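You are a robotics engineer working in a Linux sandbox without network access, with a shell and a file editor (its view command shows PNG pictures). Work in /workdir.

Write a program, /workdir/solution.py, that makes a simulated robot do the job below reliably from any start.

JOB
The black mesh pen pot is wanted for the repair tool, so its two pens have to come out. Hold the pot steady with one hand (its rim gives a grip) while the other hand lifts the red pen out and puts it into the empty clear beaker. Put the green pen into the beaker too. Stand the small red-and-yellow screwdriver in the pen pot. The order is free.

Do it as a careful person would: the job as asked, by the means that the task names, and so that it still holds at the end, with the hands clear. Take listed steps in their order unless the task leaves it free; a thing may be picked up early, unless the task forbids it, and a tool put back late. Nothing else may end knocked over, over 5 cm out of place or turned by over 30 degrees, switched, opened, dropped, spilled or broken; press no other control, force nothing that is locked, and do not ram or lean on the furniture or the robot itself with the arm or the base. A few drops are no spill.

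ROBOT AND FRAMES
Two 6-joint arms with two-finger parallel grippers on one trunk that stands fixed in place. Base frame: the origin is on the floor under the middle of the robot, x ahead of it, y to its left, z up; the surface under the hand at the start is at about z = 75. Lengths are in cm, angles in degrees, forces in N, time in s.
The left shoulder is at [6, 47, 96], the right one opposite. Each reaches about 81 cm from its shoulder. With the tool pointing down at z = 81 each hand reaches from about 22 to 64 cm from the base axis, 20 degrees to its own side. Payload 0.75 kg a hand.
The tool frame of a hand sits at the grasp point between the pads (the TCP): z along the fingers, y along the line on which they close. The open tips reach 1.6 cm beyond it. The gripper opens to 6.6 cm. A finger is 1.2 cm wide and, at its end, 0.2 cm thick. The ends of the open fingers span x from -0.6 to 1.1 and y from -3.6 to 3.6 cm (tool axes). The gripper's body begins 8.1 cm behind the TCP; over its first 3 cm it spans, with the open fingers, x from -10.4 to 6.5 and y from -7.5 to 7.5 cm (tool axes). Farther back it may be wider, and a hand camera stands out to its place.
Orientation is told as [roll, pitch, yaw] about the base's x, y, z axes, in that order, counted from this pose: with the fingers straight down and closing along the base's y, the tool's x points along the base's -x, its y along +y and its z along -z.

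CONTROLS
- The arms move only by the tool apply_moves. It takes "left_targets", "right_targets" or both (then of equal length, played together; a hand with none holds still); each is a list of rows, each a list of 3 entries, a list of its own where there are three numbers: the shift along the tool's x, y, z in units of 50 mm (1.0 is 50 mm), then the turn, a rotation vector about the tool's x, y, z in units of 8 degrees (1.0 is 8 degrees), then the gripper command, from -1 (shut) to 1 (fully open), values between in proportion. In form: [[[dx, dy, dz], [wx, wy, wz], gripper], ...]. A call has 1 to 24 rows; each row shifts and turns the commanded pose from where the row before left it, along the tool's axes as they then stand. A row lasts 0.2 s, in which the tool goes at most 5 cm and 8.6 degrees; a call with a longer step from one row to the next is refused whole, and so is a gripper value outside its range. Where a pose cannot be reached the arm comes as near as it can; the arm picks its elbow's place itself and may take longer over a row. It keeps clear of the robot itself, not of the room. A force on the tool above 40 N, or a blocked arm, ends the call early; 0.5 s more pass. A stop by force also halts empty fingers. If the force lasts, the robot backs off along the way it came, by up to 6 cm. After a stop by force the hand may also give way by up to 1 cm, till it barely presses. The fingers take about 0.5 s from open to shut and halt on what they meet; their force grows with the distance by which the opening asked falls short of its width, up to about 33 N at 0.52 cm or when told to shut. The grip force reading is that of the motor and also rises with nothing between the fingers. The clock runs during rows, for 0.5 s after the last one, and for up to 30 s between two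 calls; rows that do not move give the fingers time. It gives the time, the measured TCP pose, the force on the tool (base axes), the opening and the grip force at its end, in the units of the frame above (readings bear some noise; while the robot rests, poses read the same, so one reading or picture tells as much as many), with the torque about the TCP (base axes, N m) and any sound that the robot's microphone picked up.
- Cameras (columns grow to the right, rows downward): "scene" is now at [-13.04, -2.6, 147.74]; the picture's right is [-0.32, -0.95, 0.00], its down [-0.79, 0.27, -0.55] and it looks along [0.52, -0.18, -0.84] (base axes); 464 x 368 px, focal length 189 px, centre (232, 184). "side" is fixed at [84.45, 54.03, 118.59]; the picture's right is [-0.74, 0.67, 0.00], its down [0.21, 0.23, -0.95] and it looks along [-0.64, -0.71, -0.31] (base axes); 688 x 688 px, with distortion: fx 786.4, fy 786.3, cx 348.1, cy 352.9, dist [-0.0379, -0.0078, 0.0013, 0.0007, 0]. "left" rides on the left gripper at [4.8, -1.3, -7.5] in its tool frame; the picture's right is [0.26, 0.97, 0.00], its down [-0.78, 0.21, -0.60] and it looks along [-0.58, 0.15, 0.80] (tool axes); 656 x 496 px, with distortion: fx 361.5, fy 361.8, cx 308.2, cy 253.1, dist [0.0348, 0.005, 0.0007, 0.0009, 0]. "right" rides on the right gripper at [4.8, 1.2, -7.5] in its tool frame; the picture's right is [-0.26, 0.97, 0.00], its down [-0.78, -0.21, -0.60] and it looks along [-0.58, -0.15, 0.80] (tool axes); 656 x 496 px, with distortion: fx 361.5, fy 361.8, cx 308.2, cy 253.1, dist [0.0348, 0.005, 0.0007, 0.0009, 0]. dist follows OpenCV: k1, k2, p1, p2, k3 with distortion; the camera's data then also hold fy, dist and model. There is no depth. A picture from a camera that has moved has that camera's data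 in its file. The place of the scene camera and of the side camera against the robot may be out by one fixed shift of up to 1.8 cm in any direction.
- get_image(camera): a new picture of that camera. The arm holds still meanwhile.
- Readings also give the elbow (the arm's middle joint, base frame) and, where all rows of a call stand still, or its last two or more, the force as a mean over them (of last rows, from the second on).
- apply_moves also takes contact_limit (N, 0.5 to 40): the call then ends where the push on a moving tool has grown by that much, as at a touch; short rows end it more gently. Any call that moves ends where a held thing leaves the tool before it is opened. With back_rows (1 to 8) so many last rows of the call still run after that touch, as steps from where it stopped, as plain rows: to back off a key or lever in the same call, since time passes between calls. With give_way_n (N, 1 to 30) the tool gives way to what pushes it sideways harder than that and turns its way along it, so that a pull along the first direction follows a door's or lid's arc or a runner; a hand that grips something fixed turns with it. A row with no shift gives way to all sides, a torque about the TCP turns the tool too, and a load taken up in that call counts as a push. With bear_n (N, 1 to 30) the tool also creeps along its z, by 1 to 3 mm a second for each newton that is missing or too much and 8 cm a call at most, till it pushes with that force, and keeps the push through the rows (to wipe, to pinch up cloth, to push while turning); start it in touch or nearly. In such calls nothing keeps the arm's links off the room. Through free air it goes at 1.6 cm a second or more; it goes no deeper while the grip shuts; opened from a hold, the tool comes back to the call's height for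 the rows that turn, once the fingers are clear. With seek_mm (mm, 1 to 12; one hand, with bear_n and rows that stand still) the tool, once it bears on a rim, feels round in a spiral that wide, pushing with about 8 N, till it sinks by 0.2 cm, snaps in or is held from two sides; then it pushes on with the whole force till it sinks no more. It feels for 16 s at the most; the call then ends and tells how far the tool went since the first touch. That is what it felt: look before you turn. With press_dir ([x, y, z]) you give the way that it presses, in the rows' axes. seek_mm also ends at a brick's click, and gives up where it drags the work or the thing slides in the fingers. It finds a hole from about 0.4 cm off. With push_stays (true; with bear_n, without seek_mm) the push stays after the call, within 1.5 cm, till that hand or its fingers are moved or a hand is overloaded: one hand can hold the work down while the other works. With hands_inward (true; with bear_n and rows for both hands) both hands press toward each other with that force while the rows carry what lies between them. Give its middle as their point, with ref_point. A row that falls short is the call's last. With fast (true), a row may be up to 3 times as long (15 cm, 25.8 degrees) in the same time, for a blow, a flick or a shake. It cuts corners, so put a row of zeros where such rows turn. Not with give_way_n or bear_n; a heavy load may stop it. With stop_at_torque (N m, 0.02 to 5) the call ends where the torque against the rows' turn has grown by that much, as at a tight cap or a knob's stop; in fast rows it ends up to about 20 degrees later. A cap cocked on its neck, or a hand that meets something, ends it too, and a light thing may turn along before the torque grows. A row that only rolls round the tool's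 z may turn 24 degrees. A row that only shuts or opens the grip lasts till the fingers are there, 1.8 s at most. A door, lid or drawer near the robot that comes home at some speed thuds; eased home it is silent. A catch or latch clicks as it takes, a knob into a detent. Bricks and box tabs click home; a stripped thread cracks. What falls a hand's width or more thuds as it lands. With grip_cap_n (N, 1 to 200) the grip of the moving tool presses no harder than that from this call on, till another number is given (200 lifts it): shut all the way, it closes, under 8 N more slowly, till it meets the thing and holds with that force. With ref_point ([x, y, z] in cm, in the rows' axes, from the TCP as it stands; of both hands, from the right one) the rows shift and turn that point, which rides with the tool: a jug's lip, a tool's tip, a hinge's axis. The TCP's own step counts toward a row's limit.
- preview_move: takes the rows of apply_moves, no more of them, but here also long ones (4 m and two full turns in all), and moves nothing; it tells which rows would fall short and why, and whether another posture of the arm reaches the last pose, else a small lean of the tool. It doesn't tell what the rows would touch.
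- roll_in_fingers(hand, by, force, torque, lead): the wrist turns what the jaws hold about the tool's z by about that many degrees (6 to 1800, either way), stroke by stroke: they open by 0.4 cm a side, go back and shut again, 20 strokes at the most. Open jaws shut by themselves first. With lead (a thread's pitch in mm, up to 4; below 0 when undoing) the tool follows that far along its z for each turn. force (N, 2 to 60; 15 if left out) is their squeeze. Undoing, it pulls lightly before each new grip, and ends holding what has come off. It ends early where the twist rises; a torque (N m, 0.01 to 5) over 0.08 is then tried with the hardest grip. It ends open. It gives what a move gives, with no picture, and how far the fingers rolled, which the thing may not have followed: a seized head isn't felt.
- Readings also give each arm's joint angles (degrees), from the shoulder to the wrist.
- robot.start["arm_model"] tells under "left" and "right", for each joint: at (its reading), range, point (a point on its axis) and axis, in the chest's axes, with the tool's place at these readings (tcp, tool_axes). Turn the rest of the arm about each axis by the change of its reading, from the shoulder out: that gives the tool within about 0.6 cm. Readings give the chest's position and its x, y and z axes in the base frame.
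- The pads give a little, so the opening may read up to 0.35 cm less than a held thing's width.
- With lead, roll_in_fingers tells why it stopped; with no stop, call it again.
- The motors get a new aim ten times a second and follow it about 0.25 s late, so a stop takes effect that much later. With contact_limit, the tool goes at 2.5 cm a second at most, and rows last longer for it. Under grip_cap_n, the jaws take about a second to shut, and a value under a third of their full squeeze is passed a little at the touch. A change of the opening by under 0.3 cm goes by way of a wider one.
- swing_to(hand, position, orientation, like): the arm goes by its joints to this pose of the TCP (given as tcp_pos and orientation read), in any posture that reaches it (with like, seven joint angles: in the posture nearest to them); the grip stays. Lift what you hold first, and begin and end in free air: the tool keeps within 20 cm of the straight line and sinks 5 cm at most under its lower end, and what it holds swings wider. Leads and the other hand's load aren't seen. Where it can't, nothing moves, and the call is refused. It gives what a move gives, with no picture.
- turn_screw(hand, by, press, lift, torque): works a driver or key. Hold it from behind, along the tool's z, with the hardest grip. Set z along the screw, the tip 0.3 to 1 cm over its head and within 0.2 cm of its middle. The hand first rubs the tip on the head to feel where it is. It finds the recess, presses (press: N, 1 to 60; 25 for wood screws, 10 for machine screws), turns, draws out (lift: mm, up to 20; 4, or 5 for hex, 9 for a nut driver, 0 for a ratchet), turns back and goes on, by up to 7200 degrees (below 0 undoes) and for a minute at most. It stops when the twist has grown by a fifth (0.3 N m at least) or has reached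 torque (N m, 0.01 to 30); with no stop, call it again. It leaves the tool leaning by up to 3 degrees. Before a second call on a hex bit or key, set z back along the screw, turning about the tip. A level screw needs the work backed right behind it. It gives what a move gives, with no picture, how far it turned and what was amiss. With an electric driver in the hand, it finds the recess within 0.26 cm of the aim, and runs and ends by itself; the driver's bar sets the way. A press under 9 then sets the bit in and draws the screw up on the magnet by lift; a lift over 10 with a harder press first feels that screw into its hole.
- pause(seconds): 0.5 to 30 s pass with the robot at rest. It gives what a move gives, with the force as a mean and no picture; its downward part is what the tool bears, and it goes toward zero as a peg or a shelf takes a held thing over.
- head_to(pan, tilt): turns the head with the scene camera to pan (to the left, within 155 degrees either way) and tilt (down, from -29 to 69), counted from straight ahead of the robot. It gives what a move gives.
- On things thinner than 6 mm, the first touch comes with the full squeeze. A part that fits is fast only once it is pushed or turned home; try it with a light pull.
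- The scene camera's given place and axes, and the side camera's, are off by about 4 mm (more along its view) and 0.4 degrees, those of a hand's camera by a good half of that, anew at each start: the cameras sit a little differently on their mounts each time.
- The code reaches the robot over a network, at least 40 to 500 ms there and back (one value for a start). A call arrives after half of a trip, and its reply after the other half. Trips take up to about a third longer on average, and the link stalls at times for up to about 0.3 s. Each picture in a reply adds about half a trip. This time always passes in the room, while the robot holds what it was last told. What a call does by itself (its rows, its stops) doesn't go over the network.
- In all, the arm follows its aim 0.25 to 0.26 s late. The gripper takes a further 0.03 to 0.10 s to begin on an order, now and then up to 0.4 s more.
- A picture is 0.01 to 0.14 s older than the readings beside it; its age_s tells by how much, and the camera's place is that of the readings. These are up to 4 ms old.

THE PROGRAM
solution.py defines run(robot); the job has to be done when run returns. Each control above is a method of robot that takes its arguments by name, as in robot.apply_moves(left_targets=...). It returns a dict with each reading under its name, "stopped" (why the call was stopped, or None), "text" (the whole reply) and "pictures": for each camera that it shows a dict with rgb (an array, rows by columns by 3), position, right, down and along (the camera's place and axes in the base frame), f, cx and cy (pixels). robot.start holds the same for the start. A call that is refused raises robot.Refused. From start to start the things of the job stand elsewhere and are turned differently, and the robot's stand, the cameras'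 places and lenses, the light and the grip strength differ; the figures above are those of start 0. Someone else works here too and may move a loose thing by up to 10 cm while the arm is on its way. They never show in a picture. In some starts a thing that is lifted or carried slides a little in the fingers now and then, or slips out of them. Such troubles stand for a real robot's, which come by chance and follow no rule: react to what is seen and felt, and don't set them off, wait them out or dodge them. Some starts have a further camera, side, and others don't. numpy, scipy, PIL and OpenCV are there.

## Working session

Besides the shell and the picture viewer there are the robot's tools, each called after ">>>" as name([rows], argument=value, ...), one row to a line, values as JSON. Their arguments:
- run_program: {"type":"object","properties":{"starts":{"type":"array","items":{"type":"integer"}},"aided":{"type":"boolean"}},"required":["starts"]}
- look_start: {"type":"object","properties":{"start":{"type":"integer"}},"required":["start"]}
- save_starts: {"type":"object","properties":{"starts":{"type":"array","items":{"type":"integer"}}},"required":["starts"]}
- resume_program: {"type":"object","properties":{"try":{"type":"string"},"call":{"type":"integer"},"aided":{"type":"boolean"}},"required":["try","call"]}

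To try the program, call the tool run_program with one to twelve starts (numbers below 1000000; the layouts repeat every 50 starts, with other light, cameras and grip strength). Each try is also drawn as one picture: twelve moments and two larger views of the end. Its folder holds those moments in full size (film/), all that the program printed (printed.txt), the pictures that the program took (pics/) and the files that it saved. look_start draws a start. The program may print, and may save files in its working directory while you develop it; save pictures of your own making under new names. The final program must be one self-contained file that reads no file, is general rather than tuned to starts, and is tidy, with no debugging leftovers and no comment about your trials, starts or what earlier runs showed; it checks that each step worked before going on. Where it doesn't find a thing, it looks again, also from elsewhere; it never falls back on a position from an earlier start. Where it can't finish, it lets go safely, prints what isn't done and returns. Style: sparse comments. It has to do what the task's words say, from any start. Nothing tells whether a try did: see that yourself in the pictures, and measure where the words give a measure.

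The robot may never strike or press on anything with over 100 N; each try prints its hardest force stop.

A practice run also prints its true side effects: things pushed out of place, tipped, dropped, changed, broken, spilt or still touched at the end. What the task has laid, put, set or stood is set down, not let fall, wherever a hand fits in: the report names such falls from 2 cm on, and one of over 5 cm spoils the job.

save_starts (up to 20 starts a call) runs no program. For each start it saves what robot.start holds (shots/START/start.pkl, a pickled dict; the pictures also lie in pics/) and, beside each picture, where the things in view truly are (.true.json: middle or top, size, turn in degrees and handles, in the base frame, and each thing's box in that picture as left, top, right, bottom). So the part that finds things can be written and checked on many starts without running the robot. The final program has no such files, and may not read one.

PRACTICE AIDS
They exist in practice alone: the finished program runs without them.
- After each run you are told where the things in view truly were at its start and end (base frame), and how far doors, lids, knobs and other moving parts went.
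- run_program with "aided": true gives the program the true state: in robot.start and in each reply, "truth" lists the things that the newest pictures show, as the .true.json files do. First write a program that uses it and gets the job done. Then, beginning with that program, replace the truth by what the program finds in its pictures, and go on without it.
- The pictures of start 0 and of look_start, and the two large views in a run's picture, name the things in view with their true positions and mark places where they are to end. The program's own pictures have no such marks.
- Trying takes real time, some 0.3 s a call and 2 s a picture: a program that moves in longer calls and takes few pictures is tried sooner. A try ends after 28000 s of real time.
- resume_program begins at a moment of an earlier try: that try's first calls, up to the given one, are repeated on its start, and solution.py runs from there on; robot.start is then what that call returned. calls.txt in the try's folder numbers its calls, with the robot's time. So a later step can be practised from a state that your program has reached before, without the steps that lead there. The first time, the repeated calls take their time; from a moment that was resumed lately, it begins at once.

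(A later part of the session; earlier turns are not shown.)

```bash
cd /workdir; cat src/f_rod.py src/g_plan.py
```

```text
class Rod:
    """A pen or screwdriver, measured from the foot on which it is to stand.

    shape: (distance, radius); bands: (from, to, map that stands out there);
    borders: (distance, side on which the map is higher, map).
    """

    def __init__(self, name, shape, bands, borders, grips):
        self.name, self.shape, self.grips = name, np.array(shape).T, grips
        self.length, self.girth = shape[-1][0], self.shape[1].max()
        self.bands, self.free_gap = bands, 2 * self.girth + 0.9
        marks = [(s, turn, 0, channel) for a, b, channel in bands for turn in (-90, 90)
                 for s in np.linspace(a, b, int((b - a) / 0.4) + 1)]
        marks += [(s, turn, side, channel) for s, side, channel in borders
                  for turn in (-24, -8, 8, 24)]
        self.marks = np.array(marks).T
        self.foot = self.axis = self.place = None

    def radius(self, s):
        return np.interp(s, *self.shape)

    def at(self, s):
        return self.foot + np.multiply.outer(s, self.axis)

    def spheres(self, count=12):
        s = np.linspace(0.3, self.length - 0.3, count)
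        return np.c_[self.at(s), self.radius(s)]

    def outline(self, view, x, tilt):
        """Edge pixels for the foot at x[:3] and the axis through x[3:]."""
        s, turn, side, channel = self.marks[..., None]
        axis = unit(x[..., None, 3:] - x[..., None, :3])
        centre = x[..., None, :3] + s * axis
        across = unit(np.cross(axis, view.true_eye(tilt) - centre))
        radial = np.cos(turn * DEG) * np.cross(across, axis) + np.sin(turn * DEG) * across
        inward = np.where(side, side * axis, -radial)
        uv, normal = drawn(view, centre + self.radius(s) * radial, inward, tilt)
        return uv, normal, channel[:, 0].astype(int)

    def band(self, view, x, tilt, index=0):
        """For points along a band: whether they are in sight, and whether its colour is there."""
        a, b, channel = self.bands[index]
        axis = unit(x[..., None, 3:] - x[..., None, :3])
        uv = view.pixels(x[..., None, :3] + np.linspace(a, b, 12)[:, None] * axis, tilt)
        excess = sample(view.maps[channel], uv) - view.levels[channel]
        return sample(view.free, uv), np.clip(excess / TINT[channel], 0, 1)

    def colour(self, view, x, tilt):
        free, tinted = self.band(view, x, tilt)
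        share = dot(free, tinted) / np.maximum(free.sum(-1), 3)
        free, tinted = self.band(view, x, tilt, 1)
        return share * (1 - 0.7 * np.mean(free * (1 - tinted), axis=-1))

    def fit(self, view, guesses, belief, tilt):
        """The best fit and its quality; belief(guess) gives a prior's mean and covariance."""
        def outline(x):
            return self.outline(view, x, tilt)

        guesses = guesses[np.argsort(-self.colour(view, guesses, tilt))[:1500]]
        scale = view.scale(np.median(guesses[:, 3:], axis=0))
        uv, normal, channel = outline(guesses)
        slopes = view.slopes(max(0.2 * scale, 1.5), WIRE * scale)
        score = 0
        for c in set(channel):
            pick = channel == c
            rise = dot(sample(slopes[c], uv[:, pick]), normal[:, pick])
            score = score + dot(np.tanh(rise / 0.12), sample(view.free, uv[:, pick]))
        grain, fits = np.clip(scale / 18, 0.7, 1.6), []
        slopes = view.slopes(grain, WIRE * scale)
        for guess in guesses[np.argsort(-score)[:8]]:
            prior, cov = belief(guess)
            x, _, matched, visible = fit_outline(outline, slopes, view.free, guess, prior, cov,
                                                 grain * np.array([5, 3.5, 2.5, 2.5]), 2.0)
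            matched -= 0.5 * (x - prior) @ np.linalg.solve(cov, x - prior)
            matched *= self.colour(view, x, tilt)
            fits.append((matched, matched / max(visible, 20), x))
        _, quality, x = max(fits, key=lambda fit: fit[0])
        return x, quality

    def fit_standing(self, view, vessel, tilt, tracked=False):
        """The rod stands on the floor and leans on the rim; `tracked`, about where it did."""
        n, level = 8000, min(vessel.height, self.length - 1.2)
        give = 0.12 if self.length > vessel.height + 3 else 0.8

        def belief(guess):
            along = np.r_[0, 0, 0, unit(np.cross(UP, guess[3:] - vessel.foot))]
            loose = np.diag([0.36, 0.36, 0, 0, 0, 0]) + np.outer(along, along)
            return guess, np.diag([0, 0, 0.2, give, give, 0.02]) ** 2 + loose / (6 if tracked else 1)

        if tracked:
            x, cov = belief(np.r_[self.foot, self.at((level - FLOOR - 0.1) / self.axis[2])])
            return self.fit(view, RNG.multivariate_normal(x, cov, 600), lambda _: (x, cov), tilt)
        foot = disc(n, vessel.bore - self.radius(0) + 0.1) + (FLOOR + 0.1) * UP
        head = heading(azimuths(n)) * (vessel.bore - 1.15 * self.girth) + level * UP
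        return self.fit(view, np.hstack([foot, head]) + np.tile(vessel.foot, 2), belief, tilt)

    def fit_lying(self, view, allowed):
        """Guesses start from pixels of the rod's colour whose spots on the table are allowed."""
        a, b, channel = self.bands[0]
        tint = view.maps[channel]
        rows, columns = np.nonzero((tint - cv2.blur(tint, (61, 61)) > 0.5 * TINT[channel]) * view.free)
        spots = view.spots(np.c_[columns, rows], TABLE + self.radius(self.grips[0]))
        spots = spots[allowed(spots)]
        if not len(spots):
            return None, 0
        cells = np.unique(np.round(spots / 0.3), axis=0) * 0.3
        n = min(40 * len(cells) + 2000, 30000)
        middle = cells[RNG.integers(len(cells), size=n)] + RNG.uniform(-0.15, 0.15, (n, 3))
        middle[:, 2] = spots[0, 2]
        axis = heading(azimuths(n))
        foot = middle - (a + b) / 2 * axis
        loose = np.kron(np.ones((2, 2)), np.diag([1, 1, 0.25])) + np.diag([0.5, 0.5, 0.2] * 2)
        return self.fit(view, np.hstack([foot, foot + self.length * axis]),
                        lambda guess: (guess, loose), np.zeros(3))

    def fit_held(self, view, like):
        """It may have slid and swung from the pose of `like`; x is in the tool frame."""
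        n = 5000
        size = RNG.uniform(0.1, 1, (n, 1))
        axis = rotation(RNG.normal(size=(n, 3)) * [0.06, 0.3, 0.06] * size) @ like.axis
        pinch = TIP + RNG.normal([0, 0, -0.3], [0.25, 0.04, 0.15], (n, 3))
        s = (TIP - like.foot) @ like.axis + RNG.normal(size=(n, 1)) * size

        def belief(guess):
            along = np.tile(unit(guess[3:] - guess[:3]), 2)
            both = np.kron(np.eye(2), view.R) * [1, 0.4, 1, 0.25, 0.05, 0.25]
            return guess, both @ both.T + 0.5 * np.outer(along, along)

        guesses = view.p + np.stack([pinch - s * axis, pinch], 1) @ view.R.T
        x, quality = self.fit(view, guesses.reshape(n, 6), belief, np.zeros(3))
        return ((x.reshape(2, 3) - view.p) @ view.R).ravel(), quality

    def shows_in_hand(self, view):
        ends = view.p + self.at([0, 1]) @ view.R.T
        slant = angle_between(view.eye - view.p - view.R @ self.at(6), view.R @ self.axis)
        return self.band(view, ends.ravel(), None)[0].sum() > 5 and slant > 15 * DEG

    def put(self, x, place):
        self.foot, self.axis, self.place = x[:3], unit(x[3:] - x[:3]), place


def pen(name, channel):
    return Rod(name, [(0, 0.42), (4, 0.5), (8.7, 0.48), (12.1, 0.42), (12.2, 0.33), (14.2, 0.08)],
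               [(0.5, 8.4, channel), (9, 11.9, DARK)], [(0.1, 1, channel), (8.7, -1, channel)],
               (9.2, 12.8))


def screwdriver():
    shape = [(0, 0.12), (3.75, 0.14), (3.8, 0.33), (4.5, 0.42), (4.6, 0.53), (5.8, 0.65),
             (7.6, 0.65), (8.15, 0.5), (8.8, 0.62), (9.4, 0.66), (10, 0.62), (10.65, 0.52),
             (11.05, 0.68), (11.35, 0.87), (11.65, 0.6)]
    return Rod("screwdriver", shape,
               [(7.2, 10.45, RED), (4.1, 6.95, YELLOW), (11.35, 11.35, YELLOW)],
               [(3.8, 1, RED), (4.55, -1, RED), (7.07, 1, RED), (10.65, -1, RED)], (9.3, 9.6))
# ---------------------------------------------------------------- planning

RIM_GAP, PEN_GAP, TABLE_GAP = 2.8, 1.6, 2.2
# The fingertips meet the table when they seem this far above a lying rod's underside.
TOUCH = 0.27


class Plans:
    """Candidate poses, as arrays with one entry for each; indexing selects among them."""

    def __init__(self, **fields):
        vars(self).update(fields)

    def __getitem__(self, index):
        return Plans(**{name: values[index] for name, values in vars(self).items()})

    def best(self, count):
        order = np.argsort(self.cost)[:count]
        return self[order[np.isfinite(self.cost[order])]]

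    def least(self):
        return self.cost.min(initial=np.inf)

    def first(self, purpose):
        if self.least() == np.inf:
            raise NoRoom(f"no free pose {purpose}")
        return self[np.argmin(self.cost)]


def barrier(value, least, wanted):
    """A cost that rises from 0 at the wanted value to 1 at the least one allowed."""
    return np.where(value > least, (shortfall(value, wanted) / (wanted - least)) ** 2, np.inf)


class Bench:
    """What is known of the things and the arms, and the poses that it leaves free."""

    def __init__(self, robot):
        self.robot = robot
        self.left, self.right = Arm(robot, "left"), Arm(robot, "right")
        self.vessels = self.pot, self.beaker = pen_pot(), beaker()
        self.pens, self.driver = [pen("red pen", RED), pen("green pen", GREEN)], screwdriver()
        self.rods = self.pens + [self.driver]

    def other(self, arm):
        return self.left if arm is self.right else self.right

    def contents(self, vessel):
        return [rod for rod in self.rods if rod.place is vessel]

    @staticmethod
    def padded(arm, q, gap=None):
        """The arm's spheres, grown by what its unknown tilt may add."""
        centres, radii = arm.spheres(q, gap)
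        lever = norm(centres - arm.forward(q)[0][..., None, :], axis=-1)
        return centres, radii + np.minimum(0.06 * lever, 1)

    def room(self, arm, q, gap=None, close=False, alone=False):
        """Clearance at postures; with `close` the fingers and load may come near the work."""
        centres, radii = self.padded(arm, q, gap)
        x, y, z = np.moveaxis(centres, -1, 0)
        free = np.minimum(z - TABLE, outside(CLUTTER_FRONT - x, z - CLUTTER_TOP))
        for vessel in self.vessels:
            if vessel.foot is None:
                free = np.minimum(free, outside(STAND_FRONT - x, z - TABLE - 14))
                continue
            aside = norm(centres[..., :2] - vessel.foot[:2], axis=-1) - vessel.radius
            above = z - vessel.foot[2] - vessel.height
            free = np.minimum(free, outside(aside, above) if close else outside(aside - 1, above - 2))
            for top in (rod.spheres()[-4:] for rod in self.contents(vessel)):
                free = np.minimum(free, (distances(centres, top[:, :3]) - top[:, 3]).min(-1))
        if close:
            free[..., FINGERS_AND_LOAD] = np.inf
        for limit in (outside(x - STAND_FRONT, z - STAND_TOP), outside(60 - x, 25 - y), 76 - x):
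            free = np.minimum(free, limit)
        if not alone:
            others, sizes = self.padded(self.other(arm), self.other(arm).q)
            free = np.minimum(free, (distances(centres, others) - sizes).min(-1))
        own = distances(centres[..., HOUSING, :], centres[..., FOREARM, :]).min((-1, -2)) - 5
        return np.minimum((free - radii).min(-1), own)

    def route(self, arm, goal, gap):
        """Corners of a free way in joint space to a posture."""
        t = np.linspace(0, 1, 17)[1:, None]
        ends = np.array([arm.q, goal])
        given = self.room(arm, ends, gap)
        for count, scatter in ((1, 0), (50, 0.15), (120, 0.3), (200, 0.5)):
            share = RNG.uniform(0.15, 0.85, (count, 1))
            via = arm.q + share * (goal - arm.q) + scatter * RNG.normal(size=(count, 6)) / EFFORT ** 0.5
            paths = np.concatenate([arm.q + t * (via[:, None] - arm.q),
                                    via[:, None] + t * (goal - via[:, None])], 1)
            away = distances(arm.forward(paths)[0], arm.forward(ends)[0])
            wanted = np.minimum((given - 0.3 + 0.2 * away).min(-1), 2.0)
            fine = (self.room(arm, paths, gap) > wanted).all(1) & (arm.leeway(via) > -3 * DEG)
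            if fine.any():
                length = norm((via[:, None] - ends) * EFFORT, axis=-1).sum(1)
                return [via[np.argmin(np.where(fine, length, np.inf))], goal]
        raise NoRoom(f"no free way for the {arm.name} arm")

    def rate(self, arm, plans, gap, alone=False):
        """Add the arm's share to the costs: at the entry, the pose itself and the exit."""
        stations = np.stack([plans.p + plans.entry, plans.p, plans.p + plans.exit], 1)
        plans.q = arm.solve(stations, plans.R[:, None])
        plans.cost = (plans.cost + 2 * barrier(arm.leeway(plans.q).min(1), 0, 15 * DEG)
                      + barrier(-np.ptp(plans.q, axis=1).max(1), -70 * DEG, -30 * DEG)
                      + 0.3 * norm((plans.q[:, 0] - arm.q) * EFFORT, axis=1))
        plans = plans.best(1500)
        plans.cost += 4 * barrier(self.room(arm, plans.q, gap, True, alone).min(1), 0, 2.2)
        return plans

    def eye_cost(self, arm, p, R, point):
        """A cost for the other arm's standing between a hand's camera and a point."""
        eye = (p + R @ arm.eye)[:, None]
        line = point + np.linspace(0.2, 0.9, 8)[:, None] * (eye - point)
        centres, radii = self.other(arm).spheres(self.other(arm).q)
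        return 0.5 * shortfall((distances(line, centres) - radii).min((1, 2)), 2.5)

    def view_pose(self, arm, point, distance, leans, near=None, shunned=()):
        """A posture from which the point shows above the fingers, off the shunned directions."""
        n = 3000
        back = heading(azimuths(n), RNG.uniform(*leans, n) * DEG)
        row = -0.48 if arm.load else -0.3
        sight = np.c_[RNG.uniform(-0.2, 0.2, n), np.full(n, row), np.ones(n)] @ arm.sight
        R = frame(-back, RNG.normal(size=(n, 3))) @ inverse(frame(sight, [1, 0, 0]))
        extra = RNG.exponential(0.2, n)
        p = point + back * distance * (1 + extra[:, None]) - R @ arm.eye
        q = arm.solve(p, R)
        cost = (2 * extra + barrier(arm.leeway(q), 0, 10 * DEG) + self.eye_cost(arm, p, R, point)
                + norm((q - (arm.q if near is None else near)) * EFFORT, axis=1))
        for direction in shunned:
            cost += 3 * shortfall(angle_between(back, direction), 38 * DEG)
        plans = Plans(q=q, cost=cost).best(500)
        plans.cost += barrier(self.room(arm, plans.q, None if arm.load else FULL_GAP), 0.5, 3)
        return plans.first("to look from").q

    def rim_grasps(self, arm):
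        n, pot = 700, self.pot
        radial = heading(azimuths(n))
        along = np.cross(UP, radial) * RNG.choice([-1, 1], (n, 1))
        slant = RNG.uniform(38, 60, (n, 1)) * DEG
        z = np.sin(slant) * along - np.cos(slant) * UP
        R = frame(z, np.cross(radial, z) * RNG.choice([-1, 1], (n, 1)))
        depth = 0.45 + 0.9 * np.cos(slant)
        tip = pot.foot + 3.78 * radial + (pot.height - depth) * UP + depth * np.tan(slant) * along
        p, entry = tip - R @ TIP, 4.5 * unit(UP - z)
        cost = 2 * shortfall(-slant[:, 0], -45 * DEG)
        for rod in self.contents(pot):
            clear = finger_room(p + np.array([0, 0.5, 1])[:, None, None] * entry, R, RIM_GAP,
                                rod.spheres(24)[12:]).min(0)
            cost += 2 * barrier(clear, 0.3, 1.5)
        return self.rate(arm, Plans(p=p, R=R, entry=entry, exit=entry, cost=cost), RIM_GAP, True)

    @staticmethod
    def pinches(arm, rod, z):
        """Pinches across a rod; `pivot` is the angle from the tool's z to the rod's foot."""
        closing = np.cross(z, rod.axis) * RNG.choice([-1, 1], (len(z), 1))
        R, s = frame(z, np.cross(closing, z)), RNG.uniform(*rod.grips, len(z))
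        p = rod.at(s) - R @ (TIP - [0, 0, 0.45])
        pivot = np.arctan2(-R[..., 0] @ rod.axis, -z @ rod.axis)
        cost = (barrier(-angle_between(z, -UP), -65 * DEG, -30 * DEG)
                + 3 * barrier(-abs(pivot), -105 * DEG, -45 * DEG)
                + barrier(arm.leeway(arm.solve(p, R)), 0, DEG))
        return Plans(p=p, R=R, s=s, pivot=pivot, cost=cost + 0.5 * shortfall(-s, -10.5))

    def table_grasps(self, arm, rod, alone):
        n, across = 1000, unit(np.cross(UP, rod.axis))
        z = -UP @ rotation(RNG.uniform(-50, 50, (n, 1)) * DEG * across)
        plans = self.pinches(arm, rod, z)
        lowest = (plans.p + plans.R @ TIP)[:, 2] - 0.5 * abs(plans.R[:, 2, 0])
        under = rod.at(plans.s)[:, 2] - rod.radius(plans.s) + TOUCH
        plans.p += z * ((under - lowest) / z[:, 2])[:, None]
        plans.entry, plans.exit = 5 * unit(UP - z), np.tile(7 * UP, (n, 1))
        return self.rate(arm, plans, TABLE_GAP, alone)

    def rod_grasps(self, arm, rod, alone=False):
        n, vessel = 30000, rod.place
        if vessel not in self.vessels:
            return self.table_grasps(arm, rod, alone)
        z = -heading(azimuths(n), np.arccos(RNG.uniform(0.45, 1, n)))
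        plans = self.pinches(arm, rod, z).best(n)
        n, (_, y, z) = len(plans.s), np.moveaxis(plans.R, -1, 0)
        aside = RNG.uniform(-1, 1, (n, 3)) * [0.25, 0.55, 0] * RNG.integers(2, size=(n, 1))
        plans.p += turned(plans.R, aside)
        plans.entry = 5 * unit(0.5 * rod.axis + 0.5 * (UP - y * y[:, 2:]) - z)
        plans.exit = np.tile(vessel.foot + (vessel.height + 2.5) * UP - rod.foot, (n, 1))
        # The hand's camera sees a held rod best at a pivot of about 15 degrees.
        plans.cost += (3 * shortfall(abs(plans.pivot + 22 * DEG), 30 * DEG) + norm(aside, axis=1) / 2
                       + np.minimum(2.5 * shortfall(-abs(plans.pivot - 15 * DEG), -10 * DEG), 1.2))
        body = rod.at(np.linspace(*rod.grips, 12))
        plans.cost += 3 * barrier(bite(plans.p, plans.R, PEN_GAP, body), 0.2, 0.65)
        way = plans.p + np.array([0, 0.12, 0.25, 0.45])[:, None, None] * plans.entry
        rim = vessel.spheres()
        rim = rim[norm(rim[:, :3] - rod.at(11), axis=1) < 5]
        plans.cost += 3 * barrier(finger_room(way[::2], plans.R, PEN_GAP, rim).min(0), 0, 0.45)
        for neighbour in self.contents(vessel):
            if neighbour is not rod:
                top = neighbour.spheres(36)[20:]
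                plans.cost += 2 * barrier(finger_room(way, plans.R, PEN_GAP, top).min(0), -0.9, 0.2)
                plans.cost += 4 * barrier(-bite(plans.p, plans.R, PEN_GAP, top[:, :3]), -0.1, 0.65)
        plans = plans.best(1500)
        plans.cost += self.eye_cost(arm, plans.p + plans.entry, plans.R, rod.at(8)) * (not alone)
        return self.rate(arm, plans, PEN_GAP, alone)

    def placings(self, arm, rod, vessel, alone=False):
        """Poses that stand the held rod on the vessel's floor, leaning toward the rim."""
        n = 10000
        foot = disc(n, vessel.bore - rod.radius(0) - 0.4)
        head = disc(n, vessel.bore - rod.girth - 0.4)
        axis = unit(head + vessel.height * UP - foot)
        R = frame(axis, RNG.normal(size=(n, 3))) @ frame(rod.axis, [0, 1, 0]).T
        margin = vessel.bore - np.maximum(norm(foot, axis=1) + rod.radius(0),
                                          norm(head, axis=1) + rod.girth)
        cost = 2 * barrier(margin, 0.3, 1.3) + 0.25 * (vessel.bore - dot(head, unit(head - foot)))
        foot += vessel.foot + (FLOOR + 0.5) * UP
        plans = Plans(p=foot - R @ rod.foot, R=R, entry=axis * (vessel.height + 2) / axis[:, 2:],
                      exit=5 * unit(0.6 * UP - R[..., 2]), foot=foot, cost=cost)
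        plans.cost += (barrier(-angle_between(R[..., 2], -UP), -80 * DEG, -35 * DEG)
                       + barrier(arm.leeway(arm.solve(plans.p, R)), 0, DEG))
        for neighbour in self.contents(vessel):
            line = foot[:, None] + np.linspace(0, 1.2, 20)[:, None] * plans.entry[:, None]
            spheres = neighbour.spheres(20)
            clear = (distances(line, spheres[:, :3]) - spheres[:, 3]).min((1, 2)) - rod.girth
            plans.cost += 5 * barrier(clear, -0.2, 1.2)
            plans.cost += 2 * barrier(finger_room(plans.p, R, rod.free_gap, spheres[12:]), 0, 1)
        plans = plans.best(2500)
        plans.cost += 2 * barrier(finger_room(plans.p, plans.R, rod.free_gap, vessel.spheres()), 0, 1)
        return self.rate(arm, plans, rod.free_gap, alone)

    def holds(self, holder):
        """Grasps of the pot's rim, rated also by the room that they leave the other hand."""
        worker, plans = self.other(holder), self.rim_grasps(holder).best(150)
        centres, radii = self.padded(holder, plans.q[:, 1], 0.5)

        def beside(options):
            options = options.best(1500)
            count = len(options.cost)
            options = options[RNG.uniform(size=count) * np.sqrt(np.arange(count)) < 1.6]
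            others, sizes = self.padded(worker, options.q[:, 1:], PEN_GAP)
            clear = [((distances(others, c) - r).min(-1) - sizes).min((1, 2))
                     for c, r in zip(centres, radii)]
            costs = options.cost + 4 * barrier(np.reshape(clear, (len(radii), len(sizes))), 0, 2.5)
            return costs.min(1, initial=np.inf)

        carried = pen("pen", RED)
        carried.axis = -heading(0, 25 * DEG)
        carried.foot = TIP - 12 * carried.axis
        plans.cost += beside(self.placings(worker, carried, self.beaker, alone=True))
        takes = np.array([beside(self.rod_grasps(worker, rod, alone=True))
                          for rod in self.pens if rod.place is self.pot])
        plans.cost += takes.min(0) + 0.5 * np.minimum(takes.max(0), 7)
        return plans
```

```bash
cd /workdir; cat src/h_look.py src/i_job.py
```

```text
# ---------------------------------------------------------------- looking

ON_TABLE = "table"
TILT_COV = np.eye(3) * (2.3 * DEG) ** 2
NEAR_SPOTS = [(29, y) for y in (10, -10, 28, -28)] + [(42, y) for y in (15, -15, 35, -35)]
FAR_SPOTS = [(55, -12), (55, 12), (50, -30), (65, -10)]


class Lookout(Bench):
    """Finds the things and keeps track of them."""

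    def go(self, arm, q, opening=FULL_GAP):
        opening = None if arm.load else opening
        arm.follow(self.route(arm, q, max(arm.gap, opening or 0)), opening)

    def rest(self, arm):
        waist = -20 * np.sign(arm.shoulder[1])
        q = np.array([waist, -8, 88, 0, 92, waist]) * DEG
        if norm(q - arm.q) > 5 * DEG:
            self.go(arm, q, arm.opening)

    def snap(self, arm):
        picture = self.robot.get_image(camera=arm.name)["pictures"][arm.name]
        return View(picture, arm, self.other(arm))

    def look_at(self, arm, point, distance, leans, **wishes):
        self.go(arm, self.view_pose(arm, point, distance, leans, **wishes))
        return self.snap(arm)

    def spot_vessel(self, view, arm, vessel, around=None):
        """Fit a vessel where it was seen last, or anywhere in the picture around a point."""
        guesses = None
        if around is None:
            prior = np.r_[vessel.foot[:2], (TABLE + vessel.foot[2]) / 2, 0.7 * arm.tilt]
            cov = vessel.cov + np.diag([0.5, 0.5, 0.35]) ** 2
        else:
            prior, cov = np.r_[around[:2], TABLE, 0, 0, 0], np.diag([30, 30, 0.45]) ** 2
            grid = np.mgrid[-24:25:3.5, -24:25:3.5].reshape(2, -1).T
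            guesses = prior + np.pad(grid, [(0, 0), (0, 4)])
            shown = sample(view.free, view.pixels(guesses[:, :3] + vessel.height * UP)) > 0
            for known in self.vessels:
                if known is not vessel and known.foot is not None:
                    shown &= norm(guesses[:, :3] - known.foot, axis=1) > 6
            guesses = guesses[shown & (guesses[:, 0] > STAND_FRONT)]
            if not len(guesses):
                return False
        x, cov, quality = vessel.fit(view, prior, block_diag(cov, TILT_COV), guesses)
        if quality < (0.5 if around is None else 0.6):
            return False
        for rod in self.contents(vessel):
            rod.foot = rod.foot + x[:3] - vessel.foot
        vessel.foot, vessel.cov, arm.tilt = x[:3], cov[:3, :3], x[3:]
        return True

    def spot_rod(self, view, arm, rod, place, around=None, within=25):
        if place is arm:
            x, quality = rod.fit_held(view, rod)
        elif place is ON_TABLE:
            x, quality = rod.fit_lying(view, lambda s: norm(s[:, :2] - around[:2], axis=1) < within)
        else:
            x, quality = rod.fit_standing(view, place, arm.tilt, tracked=around is not None)
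        if quality > 0.45:
            rod.put(x, place)
        return quality > 0.45

    def inspect(self, arm, vessel, lean=60, **wishes):
        """A close picture of a vessel that also renews its place."""
        for _ in range(3):
            mouth = vessel.foot + (vessel.height - (0 if arm.load else 2)) * UP
            view = self.look_at(arm, mouth, 23 if arm.load else 19, (0, lean), **wishes)
            if self.spot_vessel(view, arm, vessel):
                return view
            if not self.spot_vessel(view, arm, vessel, mouth):
                wishes = {"shunned": [*wishes.get("shunned", []), view.eye - mouth]}
        for rod in self.contents(vessel):
            rod.place = None
        vessel.foot = None
        raise Trouble(f"the {vessel.name} is not where it was")

    def scan(self, arms, spots, level):
        """Yields pictures of spots on the table, each from the nearer free arm."""
        for spot in spots:
            point = np.r_[spot[:2], level]
            arm = min(arms, key=lambda arm: norm(arm.shoulder - point))
            if len(arms) > 1:
                self.rest(self.other(arm))
            try:
                yield self.look_at(arm, point, 34, (0, 40)), arm, point
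            except NoRoom:
                continue

    def find_vessel(self, arms, vessel):
        for view, arm, point in self.scan(arms, NEAR_SPOTS, TABLE + vessel.height):
            if self.spot_vessel(view, arm, vessel, point):
                view = self.look_at(arm, vessel.foot + vessel.height * UP, 22, (0, 50))
                if self.spot_vessel(view, arm, vessel):
                    return
                vessel.foot = None
        raise Trouble(f"the {vessel.name} was not found")

    def look_into(self, arm, vessel, rods, tries=3):
        """Renew the places of those rods that stand in the vessel."""
        shunned = [rod.axis for rod in self.contents(vessel)]
        for lean in (10, 25, 45)[:tries] if vessel is self.pot else (30, 45, 55)[:tries]:
            view = self.inspect(arm, vessel, lean, shunned=shunned)
            rods = [rod for rod in rods if not self.spot_rod(view, arm, rod, vessel)]
            if not rods:
                return
            shunned.append(view.eye - vessel.foot - 6 * UP)
        for rod in rods:
            rod.place = None

    def find_rod(self, arms, rod):
        lost = [other for other in self.pens if other.place is None] if rod in self.pens else [rod]
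        if rod in self.pens or rod.foot is not None:
            for vessel in self.vessels:
                arm = min(arms, key=lambda arm: norm(arm.p - vessel.foot))
                self.look_into(arm, vessel, [other for other in lost if other.place is None], 2)
                if rod.place:
                    return
        spots = FAR_SPOTS + NEAR_SPOTS
        if rod.foot is not None:
            spots = [rod.foot] + sorted(spots, key=lambda spot: norm(spot - rod.foot[:2]))
        for view, arm, point in self.scan(arms, spots, TABLE):
            if self.spot_rod(view, arm, rod, ON_TABLE, point):
                view = self.look_at(arm, rod.at(7), 22, (0, 50))
                if self.spot_rod(view, arm, rod, ON_TABLE, rod.at(7), 8):
                    return
                rod.place = None
        raise Trouble(f"the {rod.name} was not found")
# ---------------------------------------------------------------- the job

EMPTY_GAP = 0.13
PATIENCE = 10


class Job(Lookout):
    def __init__(self, robot):
        super().__init__(robot)
        self.arms = [self.left, self.right]
        self.goals = dict(zip(self.rods, (self.beaker, self.beaker, self.pot)))
        self.setbacks = dict.fromkeys(self.rods, 0)
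        self.holder = self.taken = None
        self.hold_is_new = False

    def line_up(self, arm, plan, standoff, look):
        """Stand off from a plan's pose, which follows the shift that look(view) finds."""
        total = np.zeros(3)
        for _ in range(4):
            shift = look(self.snap(arm))
            plan.p, total = plan.p + shift, total + shift
            if norm(total) > 2.5:
                raise Trouble("the target has moved")
            steady = norm(shift) < 0.3 and norm(plan.p + standoff - arm.p) < 0.6
            arm.glide(plan.p + standoff, rotation(-arm.tilt) @ plan.R)
            arm.way_out = plan.p + plan.entry
            if steady:
                break

    def close_in(self, arm, plan, gap, look, tolerance=0.7):
        self.go(arm, plan.q[0], gap)
        self.line_up(arm, plan, plan.entry, look)
        R = rotation(-arm.tilt) @ plan.R
        arm.settle(plan.p + 2.5 * unit(plan.entry), R, tries=2)
        arm.glide(plan.p + 0.8 * unit(plan.entry), R, step=0.5)
        arm.settle(plan.p, R, step=0.3, tries=1 if arm.load else 2)
        if norm(plan.p - arm.p) > tolerance:
            raise Trouble(f"something is in the way of the {arm.name} hand")

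    def sink_onto(self, arm, plan, look):
        """Bring the fingertips down to the table without pressing on what covers it."""
        self.go(arm, plan.q[0], TABLE_GAP)
        arm.tilt = np.zeros(3)
        above = arm.forward(arm.raised(plan.q[1], 1.4))[0] - plan.p
        self.line_up(arm, plan, plan.entry, look)
        self.line_up(arm, plan, above, look)
        arm.settle(plan.p + above, plan.R)
        aim = arm.p[2]
        while arm.p[2] - aim < 1.4:
            before, step = arm.p, min(0.7 * (plan.p[2] - arm.p[2]), -0.1)
            arm.heave(step)
            aim += step
            if arm.p[2] - plan.p[2] < (0.25 if norm(arm.p - before) < 0.04 else 0.08):
                return
        raise Trouble(f"something is under the {arm.name} hand")

    def back_out(self, arm):
        way, arm.way_out = arm.way_out, None
        if way is not None:
            arm.glide(way, arm.R)

    def hold_pot(self):
        for arm in self.arms:
            self.rest(arm)
        plans, arm = min(((self.holds(arm), arm) for arm in self.arms),
                         key=lambda option: option[0].least())
        plan, planned = plans.first("to hold the pot"), self.pot.foot
        self.inspect(arm, self.pot, near=plan.q[0])
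        if norm(self.pot.foot - planned) > 2.5:
            self.look_into(arm, self.pot, self.contents(self.pot))
            raise Trouble("the pot has moved")
        plan.p = plan.p + self.pot.foot - planned

        def look(view):
            before = self.pot.foot
            if not self.spot_vessel(view, arm, self.pot):
                raise Trouble("the pot's rim is not in sight")
            return self.pot.foot - before

        self.close_in(arm, plan, RIM_GAP, look)
        self.holder, self.hold_is_new = arm, True
        arm.grip(0, force=12)
        if not EMPTY_GAP < arm.gap < 1.2:
            self.release_pot()
            raise Trouble("the fingers missed the pot's rim")

    def release_pot(self):
        if self.holder:
            arm, self.holder = self.holder, None
            arm.grip(RIM_GAP)
            self.back_out(arm)

    def check_load(self, arm):
        rod = arm.load
        if arm.gap < EMPTY_GAP:
            rod.foot, rod.place, arm.load = arm.p + arm.R @ rod.at(6), None, None
            raise Trouble(f"the {rod.name} is not in the fingers")

    def pick(self, arm, rod, plan):
        place = rod.place
        neighbours = [other for other in self.rods if other.place is place and other is not rod]

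        def look(view):
            point, axis = rod.at(plan.s), rod.axis
            if place is not ON_TABLE:
                self.spot_vessel(view, arm, place)
            if not self.spot_rod(view, arm, rod, place, rod.at(7), 6):
                rod.place = None if place is ON_TABLE else place
                raise Trouble(f"the {rod.name} is not where it was")
            if angle_between(rod.axis, axis) > 12 * DEG:
                raise Trouble(f"the {rod.name} has turned")
            turn = rotation(np.cross(axis, rod.axis) * (place is ON_TABLE))
            plan.R = turn @ plan.R
            return rod.at(plan.s) + turn @ (plan.p - point) - plan.p

        if place is ON_TABLE:
            self.sink_onto(arm, plan, look)
        else:
            self.close_in(arm, plan, PEN_GAP, look)
        gap, p, R = arm.opening, arm.p, arm.R
        arm.grip(0, force=7)
        arm.grip(0)
        if not EMPTY_GAP < arm.gap < 2 * rod.girth + 0.1:
            arm.grip(gap)
            raise Trouble(f"the fingers missed the {rod.name}")
        self.taken, self.hold_is_new = plan, False
        rod.foot, rod.axis = plan.R.T @ (rod.foot - p), plan.R.T @ rod.axis
        rod.foot[1] -= rod.at(plan.s)[1]
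        rod.place, arm.load, arm.way_out = arm, rod, p + plan.exit
        if place is ON_TABLE:
            return arm.heave(2.2)
        arm.glide(p + 0.3 * plan.exit, R, step=0.5)
        if not self.sort_out(arm, place, neighbours):
            arm.glide(p, R, step=0.5)
            arm.grip(gap)
            rod.place, arm.load, arm.way_out = None, None, p + plan.entry
            raise Trouble(f"the fingers have no clean hold of the {rod.name}")

    def sort_out(self, arm, vessel, neighbours):
        """Make sure that just one rod is coming out of the vessel, and note which."""
        self.check_load(arm)
        view, meant = self.snap(arm), arm.load
        if not meant.shows_in_hand(view):
            return True
        held = []
        for rod in [meant] + neighbours:
            x, quality = rod.fit_held(view, meant)
            if quality > 0.45 and abs(norm(x[:3] - TIP) - norm(meant.foot - TIP)) < 1.5:
                held.append((rod, x))
        if len(held) == 1:
            arm.load, x = held[0]
            meant.foot, meant.axis, meant.place = arm.load.foot, arm.load.axis, vessel
            arm.load.put(x, arm)
        return len(held) == 1

    def stand(self, arm):
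        rod, vessel = arm.load, self.goals[arm.load]
        self.check_load(arm)
        self.spot_rod(self.snap(arm), arm, rod, arm)
        plan = self.placings(arm, rod, vessel).first(f"over the {vessel.name}")
        self.spot_rod(self.inspect(arm, vessel, near=plan.q[0]), arm, rod, arm)
        plan, axis = self.placings(arm, rod, vessel).first(f"over the {vessel.name}"), rod.axis

        def look(view):
            before = vessel.foot - plan.R @ rod.foot
            self.check_load(arm)
            self.spot_rod(view, arm, rod, arm)
            if angle_between(rod.axis, axis) > 8 * DEG:
                raise Trouble(f"the {rod.name} has turned in the fingers")
            if not self.spot_vessel(view, arm, vessel) and vessel.shown(view, arm.tilt) > 45:
                raise Trouble(f"the {vessel.name} is not under the hand")
            return vessel.foot - plan.R @ rod.foot - before

        self.close_in(arm, plan, None, look, tolerance=1.2)
        arm.grip(rod.free_gap)
        rod.foot, rod.axis = arm.p + plan.R @ rod.foot, plan.R @ rod.axis
        rod.place, arm.load, arm.way_out = vessel, None, arm.p + plan.exit
        self.back_out(arm)
        self.look_into(arm, vessel, self.contents(vessel))

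    def take(self, arms, rods):
        place = rods[0].place
        if place is not ON_TABLE:
            self.look_into(arms[0], place, self.contents(place))
        options = [(self.rod_grasps(arm, rod, alone=not self.holder), arm, rod)
                   for arm in arms for rod in rods if rod.place is place]
        if not options:
            raise Trouble(f"the {rods[0].name} is not where it was")
        plans, arm, rod = min(options, key=lambda option: option[0].least())
        if not self.holder:
            self.rest(self.other(arm))
        elif plans.least() > 6 and not self.hold_is_new:
            return self.release_pot()
        return self.pick(arm, rod, plans.first(f"to take the {rod.name}"))

    def step(self, todo):
        """Do the next thing that the state of the bench calls for."""
        free = [arm for arm in self.arms if arm is not self.holder]
        for arm in free:
            self.back_out(arm)
        for vessel in self.vessels:
            if vessel.foot is None:
                return self.find_vessel(free, vessel)
        for arm in free:
            if arm.load:
                return self.stand(arm)
        rods = [rod for rod in todo if rod.place is self.pot] or todo[:1]
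        if rods[0].place is not self.pot and self.holder:
            return self.release_pot()
        if rods[0].place is None:
            return self.find_rod(free, rods[0])
        if rods[0].place is self.pot and not self.holder:
            return self.hold_pot()
        return self.take(free, rods)

    def undone(self):
        return [rod for rod in self.rods if rod.place is not self.goals[rod]]

    def attempt(self, action, *args):
        """Run an action; returns what went wrong, if anything."""
        try:
            action(*args)
        except (Trouble, self.robot.Refused) as trouble:
            print(f"Setback: {trouble}.")
            return trouble
        return None

    def put_back(self, arm):
        """Return a rod that cannot be placed to where it was taken from."""
        if arm.load:
            self.go(arm, self.taken.q[2])
            self.attempt(arm.glide, self.taken.p + 0.5 * UP, self.taken.R)
            arm.grip(arm.load.free_gap)
            arm.load, arm.way_out = None, arm.p + self.taken.entry

    def run(self):
        for arm in self.arms:
            calibrate(arm, self.robot.start["pictures"][arm.name])
        while todo := [rod for rod in self.undone() if self.setbacks[rod] < PATIENCE]:
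            trouble = self.attempt(self.step, todo)
            self.setbacks[todo[0]] += 1 if trouble else 0.1
            if isinstance(trouble, NoRoom):
                self.attempt(self.release_pot)
        self.attempt(self.release_pot)
        for action in (self.put_back, self.back_out, self.rest):
            for arm in self.arms:
                self.attempt(action, arm)
        for rod in self.undone():
            print(f"Not done: the {rod.name} is not in the {self.goals[rod].name}.")
        if not self.undone():
            print("Done: both pens are in the beaker and the screwdriver stands in the pen pot.")


def run(robot):
    Job(robot).run()
```

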